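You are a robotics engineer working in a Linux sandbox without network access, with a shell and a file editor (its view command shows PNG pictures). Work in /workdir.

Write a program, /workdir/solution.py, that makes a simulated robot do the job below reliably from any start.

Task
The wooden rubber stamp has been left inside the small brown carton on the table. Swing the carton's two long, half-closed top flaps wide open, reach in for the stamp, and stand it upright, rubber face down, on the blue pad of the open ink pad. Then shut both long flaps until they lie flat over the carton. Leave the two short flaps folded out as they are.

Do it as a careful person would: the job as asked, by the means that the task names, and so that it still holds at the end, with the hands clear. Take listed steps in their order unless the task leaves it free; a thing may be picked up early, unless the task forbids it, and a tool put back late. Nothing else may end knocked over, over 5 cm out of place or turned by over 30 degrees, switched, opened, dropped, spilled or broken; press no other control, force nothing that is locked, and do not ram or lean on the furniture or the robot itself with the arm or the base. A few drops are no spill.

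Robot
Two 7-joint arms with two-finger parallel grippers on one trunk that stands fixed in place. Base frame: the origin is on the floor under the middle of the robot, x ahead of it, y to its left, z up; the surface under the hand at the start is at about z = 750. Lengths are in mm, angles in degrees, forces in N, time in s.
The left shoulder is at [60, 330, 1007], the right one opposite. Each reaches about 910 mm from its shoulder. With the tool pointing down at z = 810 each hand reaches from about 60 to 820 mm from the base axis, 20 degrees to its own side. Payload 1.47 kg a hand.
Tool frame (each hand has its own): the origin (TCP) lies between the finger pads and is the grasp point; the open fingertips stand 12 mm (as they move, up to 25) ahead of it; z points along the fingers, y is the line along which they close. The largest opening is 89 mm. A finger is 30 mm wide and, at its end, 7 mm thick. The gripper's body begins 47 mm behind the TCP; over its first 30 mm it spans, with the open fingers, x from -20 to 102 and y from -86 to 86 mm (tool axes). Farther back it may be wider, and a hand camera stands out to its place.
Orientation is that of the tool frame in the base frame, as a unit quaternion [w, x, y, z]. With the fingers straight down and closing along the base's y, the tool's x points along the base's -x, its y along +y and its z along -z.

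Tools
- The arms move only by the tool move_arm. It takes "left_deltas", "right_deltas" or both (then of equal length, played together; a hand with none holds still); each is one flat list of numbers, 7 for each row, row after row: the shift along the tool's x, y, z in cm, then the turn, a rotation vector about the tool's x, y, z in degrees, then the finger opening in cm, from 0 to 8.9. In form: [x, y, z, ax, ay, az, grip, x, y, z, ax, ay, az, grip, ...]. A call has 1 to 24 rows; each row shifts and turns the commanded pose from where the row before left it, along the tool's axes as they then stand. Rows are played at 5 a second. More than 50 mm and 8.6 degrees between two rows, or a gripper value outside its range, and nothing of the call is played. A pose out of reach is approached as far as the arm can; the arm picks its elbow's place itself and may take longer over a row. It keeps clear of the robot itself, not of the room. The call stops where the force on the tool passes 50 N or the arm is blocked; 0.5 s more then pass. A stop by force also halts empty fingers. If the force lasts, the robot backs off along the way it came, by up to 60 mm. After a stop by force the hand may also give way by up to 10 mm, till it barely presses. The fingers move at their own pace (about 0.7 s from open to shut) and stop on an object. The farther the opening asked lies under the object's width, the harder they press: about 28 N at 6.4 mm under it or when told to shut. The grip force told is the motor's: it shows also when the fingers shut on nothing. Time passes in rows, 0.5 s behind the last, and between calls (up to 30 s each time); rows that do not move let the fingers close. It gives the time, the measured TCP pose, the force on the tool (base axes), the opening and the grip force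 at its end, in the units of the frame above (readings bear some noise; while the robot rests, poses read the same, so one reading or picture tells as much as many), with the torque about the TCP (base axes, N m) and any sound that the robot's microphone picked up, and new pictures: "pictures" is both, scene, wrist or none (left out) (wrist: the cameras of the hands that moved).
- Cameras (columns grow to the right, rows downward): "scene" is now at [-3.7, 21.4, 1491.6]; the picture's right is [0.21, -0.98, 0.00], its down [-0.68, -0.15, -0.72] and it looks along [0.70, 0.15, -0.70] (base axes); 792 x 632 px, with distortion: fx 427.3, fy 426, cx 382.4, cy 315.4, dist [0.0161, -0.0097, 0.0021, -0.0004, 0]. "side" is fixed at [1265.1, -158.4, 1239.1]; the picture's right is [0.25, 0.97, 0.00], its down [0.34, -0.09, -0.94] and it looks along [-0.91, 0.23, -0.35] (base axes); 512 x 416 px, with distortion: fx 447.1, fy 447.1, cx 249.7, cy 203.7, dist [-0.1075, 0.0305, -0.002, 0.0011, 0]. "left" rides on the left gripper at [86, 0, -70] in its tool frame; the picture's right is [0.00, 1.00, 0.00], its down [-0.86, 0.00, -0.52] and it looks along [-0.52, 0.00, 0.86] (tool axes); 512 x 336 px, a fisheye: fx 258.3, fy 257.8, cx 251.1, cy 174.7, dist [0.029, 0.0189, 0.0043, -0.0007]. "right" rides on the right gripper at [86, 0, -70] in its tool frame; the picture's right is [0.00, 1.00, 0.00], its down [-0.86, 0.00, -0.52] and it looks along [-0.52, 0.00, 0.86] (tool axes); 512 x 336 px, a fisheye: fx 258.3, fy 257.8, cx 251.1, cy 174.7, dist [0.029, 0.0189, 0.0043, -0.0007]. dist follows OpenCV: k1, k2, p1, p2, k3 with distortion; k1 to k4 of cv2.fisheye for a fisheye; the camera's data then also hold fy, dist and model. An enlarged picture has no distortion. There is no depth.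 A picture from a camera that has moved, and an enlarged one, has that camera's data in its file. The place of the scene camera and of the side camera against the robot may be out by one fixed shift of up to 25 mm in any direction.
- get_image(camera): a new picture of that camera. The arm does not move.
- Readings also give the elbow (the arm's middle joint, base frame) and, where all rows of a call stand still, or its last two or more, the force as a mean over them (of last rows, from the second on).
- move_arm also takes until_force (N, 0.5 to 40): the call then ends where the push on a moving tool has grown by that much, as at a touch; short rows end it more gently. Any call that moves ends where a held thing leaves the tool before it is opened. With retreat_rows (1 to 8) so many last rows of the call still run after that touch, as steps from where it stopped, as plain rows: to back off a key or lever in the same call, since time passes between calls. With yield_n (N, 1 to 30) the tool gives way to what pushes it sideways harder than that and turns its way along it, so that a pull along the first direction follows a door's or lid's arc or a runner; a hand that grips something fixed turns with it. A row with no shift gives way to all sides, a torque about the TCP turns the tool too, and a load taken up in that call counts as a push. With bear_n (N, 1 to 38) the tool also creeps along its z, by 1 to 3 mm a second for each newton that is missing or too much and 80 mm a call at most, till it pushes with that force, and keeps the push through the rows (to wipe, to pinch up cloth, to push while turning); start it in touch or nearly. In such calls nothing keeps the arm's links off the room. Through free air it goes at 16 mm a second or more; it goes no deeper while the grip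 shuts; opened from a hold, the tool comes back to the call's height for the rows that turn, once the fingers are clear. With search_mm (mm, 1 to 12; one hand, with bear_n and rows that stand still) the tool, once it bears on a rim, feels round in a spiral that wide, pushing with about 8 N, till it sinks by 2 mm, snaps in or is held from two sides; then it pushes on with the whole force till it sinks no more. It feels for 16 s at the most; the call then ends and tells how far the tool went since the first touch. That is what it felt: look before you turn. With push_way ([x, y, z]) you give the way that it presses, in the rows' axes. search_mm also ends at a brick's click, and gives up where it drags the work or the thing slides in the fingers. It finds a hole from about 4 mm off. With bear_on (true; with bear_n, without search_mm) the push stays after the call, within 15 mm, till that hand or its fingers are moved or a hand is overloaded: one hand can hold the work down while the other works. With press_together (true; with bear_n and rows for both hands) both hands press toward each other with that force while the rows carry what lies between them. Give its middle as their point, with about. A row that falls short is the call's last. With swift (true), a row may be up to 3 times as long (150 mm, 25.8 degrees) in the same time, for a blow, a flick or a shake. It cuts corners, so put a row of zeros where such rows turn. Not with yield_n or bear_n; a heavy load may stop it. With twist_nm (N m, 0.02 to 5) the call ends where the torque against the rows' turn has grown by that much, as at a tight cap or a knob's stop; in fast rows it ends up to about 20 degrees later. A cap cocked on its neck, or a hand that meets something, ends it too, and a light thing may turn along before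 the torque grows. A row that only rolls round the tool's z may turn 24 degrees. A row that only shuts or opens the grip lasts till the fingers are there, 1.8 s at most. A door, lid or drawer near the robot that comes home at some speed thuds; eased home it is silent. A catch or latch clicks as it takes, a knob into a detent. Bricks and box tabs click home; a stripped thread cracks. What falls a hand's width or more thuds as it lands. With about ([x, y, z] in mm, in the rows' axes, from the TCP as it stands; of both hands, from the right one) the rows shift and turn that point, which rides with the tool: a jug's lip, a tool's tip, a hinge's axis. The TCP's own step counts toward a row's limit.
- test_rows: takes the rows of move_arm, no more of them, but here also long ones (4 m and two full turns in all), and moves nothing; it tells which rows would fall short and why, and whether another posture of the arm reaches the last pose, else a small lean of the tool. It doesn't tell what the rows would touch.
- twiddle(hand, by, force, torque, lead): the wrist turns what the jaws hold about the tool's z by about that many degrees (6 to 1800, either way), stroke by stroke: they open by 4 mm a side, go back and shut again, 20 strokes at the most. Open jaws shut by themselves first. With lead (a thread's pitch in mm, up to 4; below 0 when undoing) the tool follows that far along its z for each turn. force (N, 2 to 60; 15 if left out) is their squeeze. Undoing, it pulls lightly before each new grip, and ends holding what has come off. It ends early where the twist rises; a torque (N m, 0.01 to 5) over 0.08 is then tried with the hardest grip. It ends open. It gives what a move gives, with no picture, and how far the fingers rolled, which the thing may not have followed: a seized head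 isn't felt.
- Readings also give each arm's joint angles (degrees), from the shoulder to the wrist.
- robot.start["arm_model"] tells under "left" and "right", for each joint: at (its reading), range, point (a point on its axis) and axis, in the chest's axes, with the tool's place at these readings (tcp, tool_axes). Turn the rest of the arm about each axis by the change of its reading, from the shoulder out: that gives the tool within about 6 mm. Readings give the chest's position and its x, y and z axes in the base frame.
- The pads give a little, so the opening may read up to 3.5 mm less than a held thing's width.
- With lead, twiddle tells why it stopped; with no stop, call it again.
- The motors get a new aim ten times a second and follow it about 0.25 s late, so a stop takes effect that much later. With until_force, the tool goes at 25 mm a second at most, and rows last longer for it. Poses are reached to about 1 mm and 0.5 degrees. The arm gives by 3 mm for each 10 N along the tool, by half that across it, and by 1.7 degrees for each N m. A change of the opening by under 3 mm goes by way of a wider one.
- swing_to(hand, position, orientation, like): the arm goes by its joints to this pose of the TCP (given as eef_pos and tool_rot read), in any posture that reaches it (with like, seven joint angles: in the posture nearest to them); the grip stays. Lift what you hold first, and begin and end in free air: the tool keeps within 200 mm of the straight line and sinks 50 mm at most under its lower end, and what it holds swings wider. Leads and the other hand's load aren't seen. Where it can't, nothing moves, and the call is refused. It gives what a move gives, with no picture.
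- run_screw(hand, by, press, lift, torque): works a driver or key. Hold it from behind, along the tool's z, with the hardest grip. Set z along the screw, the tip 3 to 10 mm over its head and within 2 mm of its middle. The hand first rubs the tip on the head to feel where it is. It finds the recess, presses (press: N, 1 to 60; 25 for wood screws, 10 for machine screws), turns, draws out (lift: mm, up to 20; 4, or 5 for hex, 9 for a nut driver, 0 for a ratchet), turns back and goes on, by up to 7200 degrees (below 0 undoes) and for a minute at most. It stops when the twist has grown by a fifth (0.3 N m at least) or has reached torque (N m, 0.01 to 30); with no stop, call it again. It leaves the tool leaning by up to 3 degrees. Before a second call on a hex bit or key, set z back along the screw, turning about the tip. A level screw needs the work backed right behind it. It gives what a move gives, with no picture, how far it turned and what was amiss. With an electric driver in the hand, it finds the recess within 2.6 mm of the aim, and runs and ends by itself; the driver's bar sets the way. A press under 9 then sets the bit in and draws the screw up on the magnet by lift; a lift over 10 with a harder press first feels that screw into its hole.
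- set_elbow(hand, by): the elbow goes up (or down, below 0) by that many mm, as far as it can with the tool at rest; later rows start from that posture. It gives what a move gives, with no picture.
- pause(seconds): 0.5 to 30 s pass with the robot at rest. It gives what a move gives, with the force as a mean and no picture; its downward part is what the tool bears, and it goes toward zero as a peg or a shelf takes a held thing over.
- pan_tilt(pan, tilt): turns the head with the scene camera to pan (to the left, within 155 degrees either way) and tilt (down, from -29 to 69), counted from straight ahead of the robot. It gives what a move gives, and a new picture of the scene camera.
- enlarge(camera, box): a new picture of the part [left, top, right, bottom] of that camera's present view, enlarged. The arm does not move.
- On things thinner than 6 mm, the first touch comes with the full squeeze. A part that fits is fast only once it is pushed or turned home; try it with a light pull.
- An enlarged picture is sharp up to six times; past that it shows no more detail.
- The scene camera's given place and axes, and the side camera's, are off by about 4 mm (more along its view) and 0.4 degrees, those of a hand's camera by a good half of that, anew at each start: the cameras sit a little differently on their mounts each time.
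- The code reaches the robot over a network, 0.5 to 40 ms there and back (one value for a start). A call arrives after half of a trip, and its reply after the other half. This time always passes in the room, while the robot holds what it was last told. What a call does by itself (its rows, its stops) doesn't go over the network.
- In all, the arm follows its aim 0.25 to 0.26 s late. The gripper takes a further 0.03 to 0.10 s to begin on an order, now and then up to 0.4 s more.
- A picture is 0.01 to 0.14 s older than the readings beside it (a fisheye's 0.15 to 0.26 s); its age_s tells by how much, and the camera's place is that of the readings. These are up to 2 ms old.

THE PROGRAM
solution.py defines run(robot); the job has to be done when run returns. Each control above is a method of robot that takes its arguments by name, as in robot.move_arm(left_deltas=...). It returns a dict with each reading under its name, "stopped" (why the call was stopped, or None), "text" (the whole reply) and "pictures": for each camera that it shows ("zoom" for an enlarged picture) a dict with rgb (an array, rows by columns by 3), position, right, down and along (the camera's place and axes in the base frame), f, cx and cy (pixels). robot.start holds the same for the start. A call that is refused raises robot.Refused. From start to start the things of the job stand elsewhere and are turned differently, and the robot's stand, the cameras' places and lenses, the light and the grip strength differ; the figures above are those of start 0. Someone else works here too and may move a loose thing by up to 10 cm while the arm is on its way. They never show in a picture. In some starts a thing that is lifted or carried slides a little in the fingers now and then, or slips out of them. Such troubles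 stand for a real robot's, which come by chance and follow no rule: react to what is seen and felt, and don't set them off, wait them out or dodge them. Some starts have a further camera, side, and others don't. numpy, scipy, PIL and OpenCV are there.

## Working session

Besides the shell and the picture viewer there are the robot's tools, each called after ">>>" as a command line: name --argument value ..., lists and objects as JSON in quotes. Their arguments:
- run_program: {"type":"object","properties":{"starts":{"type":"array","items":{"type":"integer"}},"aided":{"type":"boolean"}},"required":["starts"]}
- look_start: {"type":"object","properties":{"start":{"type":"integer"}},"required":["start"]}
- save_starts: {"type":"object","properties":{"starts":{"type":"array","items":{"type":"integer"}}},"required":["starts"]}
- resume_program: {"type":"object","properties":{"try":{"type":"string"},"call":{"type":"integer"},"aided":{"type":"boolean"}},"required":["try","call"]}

Start 0 reads:
clock: 0.0
left_eef_pos: [371.0, 126.2, 1135.9]
left_tool_rot: [0.0, 0.0, 1.0, 0.0]
left_ft_force: [0.8, -0.1, 0.0]
left_torque: [-0.02, 0.01, -0.01]
left_gripper_width: 88.7
left_grip_force: 0.0
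left_joint angles: [52.8, -19.9, -15.2, 108.3, -5.1, 91.0, -141.6]
left_elbow: [39.9, 377.4, 1301.7]
right_eef_pos: [334.0, -204.4, 1121.4]
right_tool_rot: [0.0, 0.0, 1.0, 0.0]
right_ft_force: [-0.1, 0.1, -0.1]
right_torque: [0.0, 0.0, -0.03]
right_gripper_width: 89.1
right_grip_force: 0.1
right_joint angles: [63.6, -37.9, -24.8, 120.7, -15.0, 94.4, -137.6]
right_elbow: [15.1, -467.1, 1266.9]
chest position: [-0.1, 0.1, 1007.0]
chest axes: [[1.0, -0.0002, 0.0], [0.0002, 1.0, 0.0], [0.0, 0.0, 1.0]]
head pan, tilt: [12.3, 44.3]
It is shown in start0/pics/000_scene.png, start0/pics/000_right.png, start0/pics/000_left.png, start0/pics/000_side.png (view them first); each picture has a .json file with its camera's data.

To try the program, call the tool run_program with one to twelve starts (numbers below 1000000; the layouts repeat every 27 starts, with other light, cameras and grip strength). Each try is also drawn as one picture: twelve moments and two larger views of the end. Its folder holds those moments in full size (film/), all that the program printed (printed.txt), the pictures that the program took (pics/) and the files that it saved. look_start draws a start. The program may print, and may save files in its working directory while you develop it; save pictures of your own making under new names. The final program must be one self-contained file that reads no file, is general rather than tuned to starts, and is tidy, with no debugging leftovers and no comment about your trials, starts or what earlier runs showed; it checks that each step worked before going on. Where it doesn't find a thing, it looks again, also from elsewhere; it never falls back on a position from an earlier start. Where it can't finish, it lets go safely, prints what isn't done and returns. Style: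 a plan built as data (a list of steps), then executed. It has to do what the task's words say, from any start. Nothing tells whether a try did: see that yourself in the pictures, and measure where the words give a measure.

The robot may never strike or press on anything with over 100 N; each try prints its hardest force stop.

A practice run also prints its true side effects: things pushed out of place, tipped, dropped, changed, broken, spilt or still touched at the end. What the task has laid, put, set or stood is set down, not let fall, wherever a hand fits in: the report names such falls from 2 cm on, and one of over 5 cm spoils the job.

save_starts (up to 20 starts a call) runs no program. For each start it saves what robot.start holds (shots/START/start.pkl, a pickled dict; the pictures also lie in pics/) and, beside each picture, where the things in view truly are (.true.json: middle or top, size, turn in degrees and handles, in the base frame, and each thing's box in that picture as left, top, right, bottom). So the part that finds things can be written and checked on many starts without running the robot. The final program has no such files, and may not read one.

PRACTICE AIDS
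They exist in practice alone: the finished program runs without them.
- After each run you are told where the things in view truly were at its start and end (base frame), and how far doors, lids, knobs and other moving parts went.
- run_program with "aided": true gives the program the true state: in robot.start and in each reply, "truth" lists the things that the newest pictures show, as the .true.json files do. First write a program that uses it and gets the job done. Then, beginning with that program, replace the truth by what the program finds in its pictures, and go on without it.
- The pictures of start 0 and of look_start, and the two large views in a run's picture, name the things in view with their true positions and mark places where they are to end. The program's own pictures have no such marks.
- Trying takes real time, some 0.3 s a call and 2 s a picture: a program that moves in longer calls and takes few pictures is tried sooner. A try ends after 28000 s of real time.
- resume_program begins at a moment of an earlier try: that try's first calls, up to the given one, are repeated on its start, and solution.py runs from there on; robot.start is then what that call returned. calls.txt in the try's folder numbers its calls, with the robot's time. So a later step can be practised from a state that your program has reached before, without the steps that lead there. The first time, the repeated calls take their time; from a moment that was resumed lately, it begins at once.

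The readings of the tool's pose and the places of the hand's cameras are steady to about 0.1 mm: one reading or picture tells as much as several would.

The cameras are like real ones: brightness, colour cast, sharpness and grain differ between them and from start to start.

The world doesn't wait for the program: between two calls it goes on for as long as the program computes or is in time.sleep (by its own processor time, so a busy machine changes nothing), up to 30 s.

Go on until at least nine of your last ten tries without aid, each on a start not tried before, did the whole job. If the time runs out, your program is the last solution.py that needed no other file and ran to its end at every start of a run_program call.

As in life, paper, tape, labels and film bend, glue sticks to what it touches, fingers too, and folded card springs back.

```bash
cd /workdir; ls -laR . | head -60; nproc; free -g; python3 -c "import numpy, scipy, cv2, PIL; print(numpy.__version__, scipy.__version__, cv2.__version__, PIL.__version__)"; python3 --version
```

```text
.:
total 16
drwxr-xr-x  4 agent agent 4096 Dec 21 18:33 .
drwxr-xr-x 22 root  root  4096 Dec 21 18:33 ..
drwxr-xr-x  2 agent agent 4096 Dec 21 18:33 pics
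drwxr-xr-x  3 agent agent 4096 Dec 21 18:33 start0

./pics:
total 8
drwxr-xr-x 2 agent agent 4096 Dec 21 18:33 .
drwxr-xr-x 4 agent agent 4096 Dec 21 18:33 ..

./start0:
total 12
drwxr-xr-x 3 agent agent 4096 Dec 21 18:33 .
drwxr-xr-x 4 agent agent 4096 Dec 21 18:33 ..
drwxr-xr-x 2 agent agent 4096 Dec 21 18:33 pics

./start0/pics:
total 1436
drwxr-xr-x 2 agent agent   4096 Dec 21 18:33 .
drwxr-xr-x 3 agent agent   4096 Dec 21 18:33 ..
-rw-r--r-- 1 agent agent    270 Jan  1  1970 000_left.json
-rw-r--r-- 1 agent agent 251144 Jan  1  1970 000_left.png
-rw-r--r-- 1 agent agent    266 Jan  1  1970 000_right.json
-rw-r--r-- 1 agent agent 233369 Jan  1  1970 000_right.png
-rw-r--r-- 1 agent agent    271 Jan  1  1970 000_scene.json
-rw-r--r-- 1 agent agent 639247 Jan  1  1970 000_scene.png
-rw-r--r-- 1 agent agent    274 Jan  1  1970 000_side.json
-rw-r--r-- 1 agent agent 312730 Jan  1  1970 000_side.png
2
               total        used        free      shared  buff/cache   available
Mem:               3           0           3           0           0           3
Swap:              0           0           0
2.3.5 1.16.1 4.12.0 12.3.0
Python 3.13.15
```

View /workdir/start0/pics/000_scene.png

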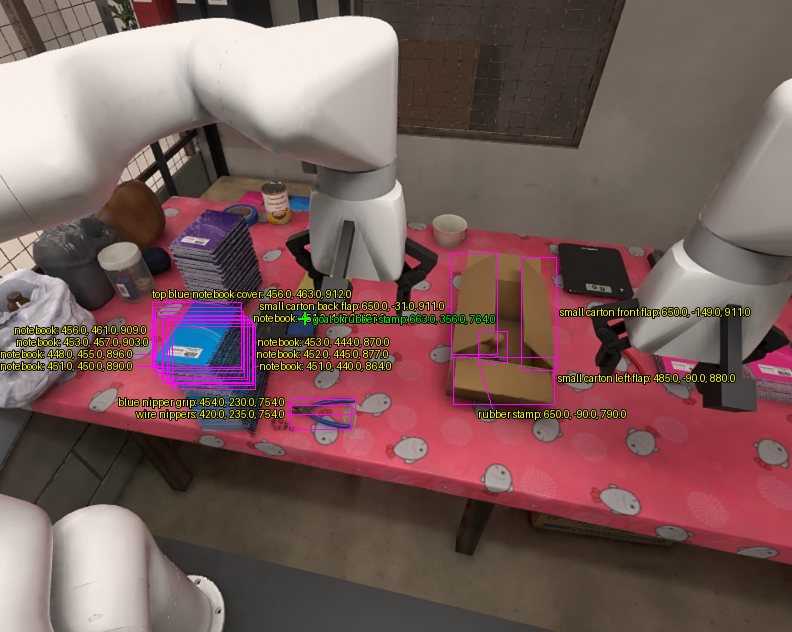

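View /workdir/start0/pics/000_right.png

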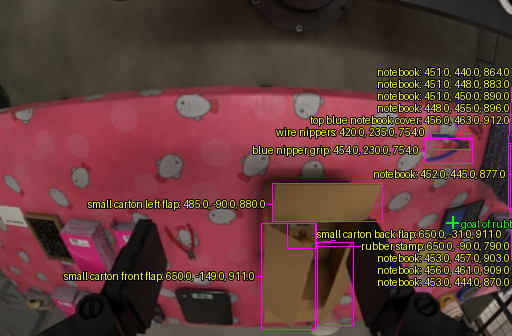

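View /workdir/start0/pics/000_left.png

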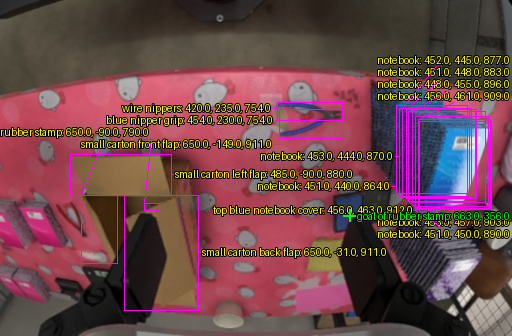

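View /workdir/start0/pics/000_side.png

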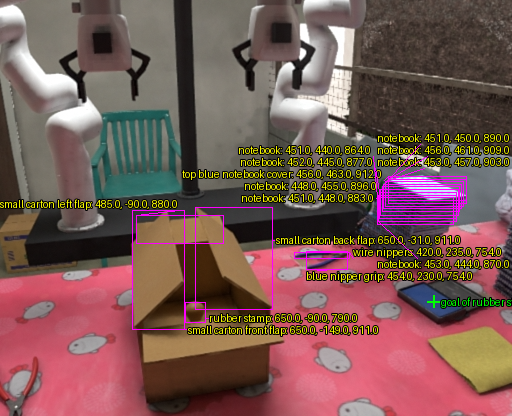

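>>> save_starts --starts '[0,1,2,3,4,5,6,7,8,9,10,11,12,13,14,15,16,17,18,19]'

```text
shots/0: start.pkl, pics/000_scene.true.json, pics/000_right.true.json, pics/000_left.true.json, pics/000_side.true.json
shots/1: start.pkl, pics/000_scene.true.json, pics/000_right.true.json, pics/000_left.true.json, pics/000_side.true.json
shots/2: start.pkl, pics/000_scene.true.json, pics/000_right.true.json, pics/000_left.true.json, pics/000_side.true.json
shots/3: start.pkl, pics/000_scene.true.json, pics/000_right.true.json, pics/000_left.true.json, pics/000_side.true.json
shots/4: start.pkl, pics/000_scene.true.json, pics/000_right.true.json, pics/000_left.true.json, pics/000_side.true.json
shots/5: start.pkl, pics/000_scene.true.json, pics/000_right.true.json, pics/000_left.true.json, pics/000_side.true.json
shots/6: start.pkl, pics/000_scene.true.json, pics/000_right.true.json, pics/000_left.true.json, pics/000_side.true.json
shots/7: start.pkl, pics/000_scene.true.json, pics/000_right.true.json, pics/000_left.true.json, pics/000_side.true.json
shots/8: start.pkl, pics/000_scene.true.json, pics/000_right.true.json, pics/000_left.true.json, pics/000_side.true.json
shots/9: start.pkl, pics/000_scene.true.json, pics/000_right.true.json, pics/000_left.true.json, pics/000_side.true.json
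shots/10: start.pkl, pics/000_scene.true.json, pics/000_right.true.json, pics/000_left.true.json, pics/000_side.true.json
shots/11: start.pkl, pics/000_scene.true.json, pics/000_right.true.json, pics/000_left.true.json, pics/000_side.true.json
shots/12: start.pkl, pics/000_scene.true.json, pics/000_right.true.json, pics/000_left.true.json, pics/000_side.true.json
shots/13: start.pkl, pics/000_scene.true.json, pics/000_right.true.json, pics/000_left.true.json, pics/000_side.true.json
shots/14: start.pkl, pics/000_scene.true.json, pics/000_right.true.json, pics/000_left.true.json, pics/000_side.true.json
shots/15: start.pkl, pics/000_scene.true.json, pics/000_right.true.json, pics/000_left.true.json, pics/000_side.true.json
shots/16: start.pkl, pics/000_scene.true.json, pics/000_right.true.json, pics/000_left.true.json, pics/000_side.true.json
shots/17: start.pkl, pics/000_scene.true.json, pics/000_right.true.json, pics/000_left.true.json, pics/000_side.true.json
shots/18: start.pkl, pics/000_scene.true.json, pics/000_right.true.json, pics/000_left.true.json, pics/000_side.true.json
shots/19: start.pkl, pics/000_scene.true.json, pics/000_right.true.json, pics/000_left.true.json, pics/000_side.true.json
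```

```bash
cd /workdir; cat start0/pics/*.json
```

```text
{"position": [285.0, 126.8, 1205.8], "right": [-0.0002, 1.0, -0.0007], "down": [0.8565, 0.0005, 0.5162], "along": [0.5162, -0.0004, -0.8565], "f": 258.3, "cx": 251.1, "cy": 174.7, "fy": 257.8, "dist": [0.029, 0.0189, 0.0043, -0.0007], "model": "fisheye", "age_s": 0.195}{"position": [248.6, -205.2, 1191.9], "right": [-0.0, 1.0, -0.0013], "down": [0.857, 0.0008, 0.5155], "along": [0.5155, -0.0011, -0.857], "f": 258.3, "cx": 251.1, "cy": 174.7, "fy": 257.8, "dist": [0.029, 0.0189, 0.0043, -0.0007], "model": "fisheye", "age_s": 0.218}{"position": [-3.7, 21.4, 1491.6], "right": [0.2122, -0.9772, 0.0], "down": [-0.6831, -0.1483, -0.7151], "along": [0.6989, 0.1518, -0.699], "f": 427.3, "cx": 382.4, "cy": 315.4, "fy": 426.0, "dist": [0.0161, -0.0097, 0.0021, -0.0004, 0], "model": "radial", "age_s": 0.04}{"position": [1265.1, -158.4, 1239.1], "right": [0.2498, 0.9683, 0.0], "down": [0.3412, -0.088, -0.9359], "along": [-0.9062, 0.2338, -0.3524], "f": 447.1, "cx": 249.7, "cy": 203.7, "fy": 447.1, "dist": [-0.1075, 0.0305, -0.002, 0.0011, 0], "model": "radial", "age_s": 0.044}
```

```bash
cd /workdir; ls shots/0 shots/0/pics; cat shots/0/pics/000_scene.true.json; echo; python3 -c "
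import pickle
d=pickle.load(open('shots/0/start.pkl','rb'))
for k,v in d.items():
    if k=='pictures':
        for c,p in v.items():
            print(c,{a:(b.shape if a=='rgb' else b) for a,b in p.items()})
    else: print(k,repr(v))
"
```

```text
shots/0:
pics
start.pkl

shots/0/pics:
000_left.json
000_left.png
000_left.true.json
000_right.json
000_right.png
000_right.true.json
000_scene.json
000_scene.png
000_scene.true.json
000_side.json
000_side.png
000_side.true.json
{"time_s": 0.0, "things": [{"name": "small carton front flap", "centre": [650.0, -149.0, 911.0], "handles": [[650.0, -125.0, 935.0]], "moves": "turns", "axis": [1.0, 0.0, 0.0], "pivot": [650.0, -180.0, 880.0], "now": 42.0, "shut_open": [0.0, 170.0], "box": [521, 257, 556, 370]}, {"name": "small carton back flap", "centre": [650.0, -31.0, 911.0], "handles": [[650.0, -55.0, 935.0]], "moves": "turns", "axis": [-1.0, 0.0, 0.0], "pivot": [650.0, 0.0, 880.0], "now": 42.0, "shut_open": [0.0, 170.0], "box": [451, 253, 497, 354]}, {"name": "rubber stamp", "centre": [650.0, -90.0, 790.0], "size": [62.0, 32.0, 72.0], "yaw": -90.0, "tilt": 0, "foot_top_z": [754.0, 826.0], "handles": [[650.0, -90.0, 810.0]], "box": [478, 331, 507, 362]}, {"name": "ink pad", "top": [663.0, 356.0, 764.0], "size": [96.0, 58.0], "yaw": 11.0}, {"name": "small carton left flap", "centre": [485.0, -90.0, 880.0], "handles": [[447.0, -90.0, 884.0]], "moves": "turns", "axis": [0.0, -1.0, 0.0], "pivot": [525.0, -90.0, 875.0], "now": 170.0, "shut_open": [0.0, 170.0], "box": [453, 357, 554, 404]}, {"name": "wire nippers", "centre": [420.0, 235.0, 754.0], "size": [128.0, 25.0, 9.0], "yaw": -94.0, "tilt": 0, "foot_top_z": [750.0, 759.0], "box": [291, 405, 351, 429]}, {"name": "blue nipper grip", "centre": [454.0, 230.0, 754.0], "moves": "turns",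 "axis": [0.0, 0.0, 1.0], "pivot": [428.0, 278.0, 754.0], "now": 22.0, "shut_open": [22.0, 0.0], "box": [291, 399, 355, 414]}, {"name": "top blue notebook cover", "centre": [456.0, 463.0, 912.0], "handles": [[453.0, 513.0, 912.0]], "moves": "turns", "axis": [1.0, 0.06, 0.0], "pivot": [459.0, 413.0, 910.0], "now": -0.0, "shut_open": [0.0, 178.0], "box": [152, 302, 241, 367]}, {"name": "notebook", "centre": [453.0, 457.0, 903.0], "size": [104.0, 150.0, 7.0], "yaw": -87.0, "tilt": 1, "foot_top_z": [899.0, 907.0], "box": [155, 311, 243, 372]}, {"name": "notebook", "centre": [456.0, 461.0, 909.0], "size": [104.0, 150.0, 6.0], "yaw": -86.0, "tilt": 1, "foot_top_z": [905.0, 913.0], "box": [153, 307, 241, 369]}, {"name": "notebook", "centre": [448.0, 455.0, 896.0], "size": [104.0, 150.0, 7.0], "yaw": -86.0, "tilt": 1, "foot_top_z": [892.0, 900.0], "box": [157, 315, 244, 377]}, {"name": "notebook", "centre": [451.0, 450.0, 890.0], "size": [104.0, 150.0, 7.0], "yaw": -86.0, "tilt": 1, "foot_top_z": [886.0, 894.0], "box": [162, 316, 247, 379]}, {"name": "notebook", "centre": [451.0, 448.0, 883.0], "size": [104.0, 150.0, 7.0], "yaw": -85.0, "tilt": 1, "foot_top_z": [879.0, 887.0], "box": [163, 319, 249, 382]}, {"name": "notebook", "centre": [452.0, 445.0, 877.0], "size": [104.0, 150.0, 7.0], "yaw": -85.0, "tilt": 1, "foot_top_z": [872.0, 881.0], "box": [167, 320, 252, 383]}, {"name": "notebook", "centre": [453.0, 444.0, 870.0], "size": [104.0, 150.0, 7.0], "yaw": -86.0, "tilt": 1, "foot_top_z": [866.0, 874.0], "box": [169, 323, 253, 385]}, {"name": "notebook", "centre": [451.0, 440.0, 864.0], "size": [104.0, 150.0, 7.0], "yaw": -86.0, "tilt": 1, "foot_top_z": [859.0, 868.0], "box": [172, 326, 255, 389]}]}
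stopped None
text 'clock: 0.0\nleft_eef_pos: [371.0, 126.2, 1135.9]\nleft_tool_rot: [0.0, 0.0, 1.0, 0.0]\nleft_ft_force: [0.8, -0.1, 0.0]\nleft_torque: [-0.02, 0.01, -0.01]\nleft_gripper_width: 88.7\nleft_grip_force: 0.0\nleft_joint angles: [52.8, -19.9, -15.2, 108.3, -5.1, 91.0, -141.6]\nleft_elbow: [39.9, 377.4, 1301.7]\nright_eef_pos: [334.0, -204.4, 1121.4]\nright_tool_rot: [0.0, 0.0, 1.0, 0.0]\nright_ft_force: [-0.1, 0.1, -0.1]\nright_torque: [0.0, 0.0, -0.03]\nright_gripper_width: 89.1\nright_grip_force: 0.1\nright_joint angles: [63.6, -37.9, -24.8, 120.7, -15.0, 94.4, -137.6]\nright_elbow: [15.1, -467.1, 1266.9]\nchest position: [-0.1, 0.1, 1007.0]\nchest axes: [[1.0, -0.0002, 0.0], [0.0002, 1.0, 0.0], [0.0, 0.0, 1.0]]\nhead pan, tilt: [12.3, 44.3]'
clock 0.0
left_eef_pos [371.0, 126.2, 1135.9]
left_tool_rot [0.0, 0.0, 1.0, 0.0]
left_ft_force [0.8, -0.1, 0.0]
left_torque [-0.02, 0.01, -0.01]
left_gripper_width 88.7
left_grip_force 0.0
left_joint angles [52.8, -19.9, -15.2, 108.3, -5.1, 91.0, -141.6]
left_elbow [39.9, 377.4, 1301.7]
right_eef_pos [334.0, -204.4, 1121.4]
right_tool_rot [0.0, 0.0, 1.0, 0.0]
right_ft_force [-0.1, 0.1, -0.1]
right_torque [0.0, 0.0, -0.03]
right_gripper_width 89.1
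right_grip_force 0.1
right_joint angles [63.6, -37.9, -24.8, 120.7, -15.0, 94.4, -137.6]
right_elbow [15.1, -467.1, 1266.9]
chest position [-0.1, 0.1, 1007.0]
chest axes [[1.0, -0.0002, 0.0], [0.0002, 1.0, 0.0], [0.0, 0.0, 1.0]]
head pan, tilt [12.3, 44.3]
scene {'position': array([  -3.7,   21.4, 1491.6]), 'right': array([ 0.2122, -0.9772,  0.    ]), 'down': array([-0.6831, -0.1483, -0.7151]), 'along': array([ 0.6989,  0.1518, -0.699 ]), 'f': 427.3, 'cx': 382.4, 'cy': 315.4, 'fy': 426.0, 'dist': array([ 0.0161, -0.0097,  0.0021, -0.0004,  0.    ]), 'model': 'radial', 'age_s': 0.04, 'rgb': (632, 792, 3)}
right {'position': array([ 248.6, -205.2, 1191.9]), 'right': array([-0.    ,  1.    , -0.0013]), 'down': array([8.570e-01, 8.000e-04, 5.155e-01]), 'along': array([ 0.5155, -0.0011, -0.857 ]), 'f': 258.3, 'cx': 251.1, 'cy': 174.7, 'fy': 257.8, 'dist': array([ 0.029 ,  0.0189,  0.0043, -0.0007]), 'model': 'fisheye', 'age_s': 0.218, 'rgb': (336, 512, 3)}
left {'position': array([ 285. ,  126.8, 1205.8]), 'right': array([-2.e-04,  1.e+00, -7.e-04]), 'down': array([8.565e-01, 5.000e-04, 5.162e-01]), 'along': array([ 5.162e-01, -4.000e-04, -8.565e-01]), 'f': 258.3, 'cx': 251.1, 'cy': 174.7, 'fy': 257.8, 'dist': array([ 0.029 ,  0.0189,  0.0043, -0.0007]), 'model': 'fisheye', 'age_s': 0.195, 'rgb': (336, 512, 3)}
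side {'position': array([1265.1, -158.4, 1239.1]), 'right': array([0.2498, 0.9683, 0.    ]), 'down': array([ 0.3412, -0.088 , -0.9359]), 'along': array([-0.9062,  0.2338, -0.3524]), 'f': 447.1, 'cx': 249.7, 'cy': 203.7, 'fy': 447.1, 'dist': array([-0.1075,  0.0305, -0.002 ,  0.0011,  0.    ]), 'model': 'radial', 'age_s': 0.044, 'rgb': (416, 512, 3)}
arm_model {'left': {'at': [52.79, -19.92, -15.17, 108.31, -5.14, 90.97, -141.61], 'range': [[-175.0, 175.0], [-116.0, 118.0], [-175.0, 175.0], [-3.0, 181.0], [-175.0, 175.0], [-95.0, 178.0], [-175.0, 175.0]], 'point': [[60.0, 330.0, 0.0], [60.0, 330.0, 0.0], [-0.4, 409.5, 275.5], [39.4, 379.9, 292.7], [311.0, 173.4, 375.7], [311.0, 173.4, 375.7], [370.6, 126.2, 278.7]], 'axis': [[0.0, 0.0, -1.0], [0.7964, 0.6047, 0.0], [0.206, -0.2714, -0.9402], [0.6198, 0.7797, -0.0892], [-0.7836, 0.621, -0.0168], [0.6211, 0.7837, 0.0004], [-0.0002, -0.0004, 1.0]], 'slides': [False, False, False, False, False, False, False], 'tcp': [370.7, 126.3, 128.9], 'tool_axes': [[-1.0, 0.0001, -0.0002], [0.0001, 1.0, 0.0004], [0.0002, 0.0004, -1.0]]}, 'right': {'at': [63.62, -37.88, -24.83, 120.73, -14.97, 94.37, -137.6], 'range': [[-175.0, 175.0], [-116.0, 118.0], [-175.0, 175.0], [-3.0, 181.0], [-175.0, 175.0], [-95.0, 178.0], [-175.0, 175.0]], 'point': [[60.0, -330.0, 0.0], [60.0, -330.0, 0.0], [-20.0, -491.2, 231.3], [16.5, -467.3, 260.5], [278.1, -255.7, 361.1], [278.1, -255.7, 361.1], [334.2, -204.4, 264.1]], 'axis': [[0.0, 0.0, 1.0], [-0.8958, 0.4444, 0.0], [-0.2729, -0.5501, 0.7893], [-0.6657, 0.7003, 0.2579], [0.7365, 0.6722, 0.0757], [-0.6742, 0.7386, 0.0003], [-0.0005, 0.0, -1.0]], 'slides': [False, False, False, False, False, False, False], 'tcp': [334.1, -204.4, 114.3], 'tool_axes': [[-1.0, 0.0002, 0.0005], [0.0002, 1.0, 0.0], [-0.0005, 0.0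, -1.0]]}}
```

>>> save_starts --starts '[20,21,22,23,24,25,26]'

```text
shots/20: start.pkl, pics/000_scene.true.json, pics/000_right.true.json, pics/000_left.true.json, pics/000_side.true.json
shots/21: start.pkl, pics/000_scene.true.json, pics/000_right.true.json, pics/000_left.true.json, pics/000_side.true.json
shots/22: start.pkl, pics/000_scene.true.json, pics/000_right.true.json, pics/000_left.true.json, pics/000_side.true.json
shots/23: start.pkl, pics/000_scene.true.json, pics/000_right.true.json, pics/000_left.true.json, pics/000_side.true.json
shots/24: start.pkl, pics/000_scene.true.json, pics/000_right.true.json, pics/000_left.true.json, pics/000_side.true.json
shots/25: start.pkl, pics/000_scene.true.json, pics/000_right.true.json, pics/000_left.true.json, pics/000_side.true.json
shots/26: start.pkl, pics/000_scene.true.json, pics/000_right.true.json, pics/000_left.true.json, pics/000_side.true.json
```

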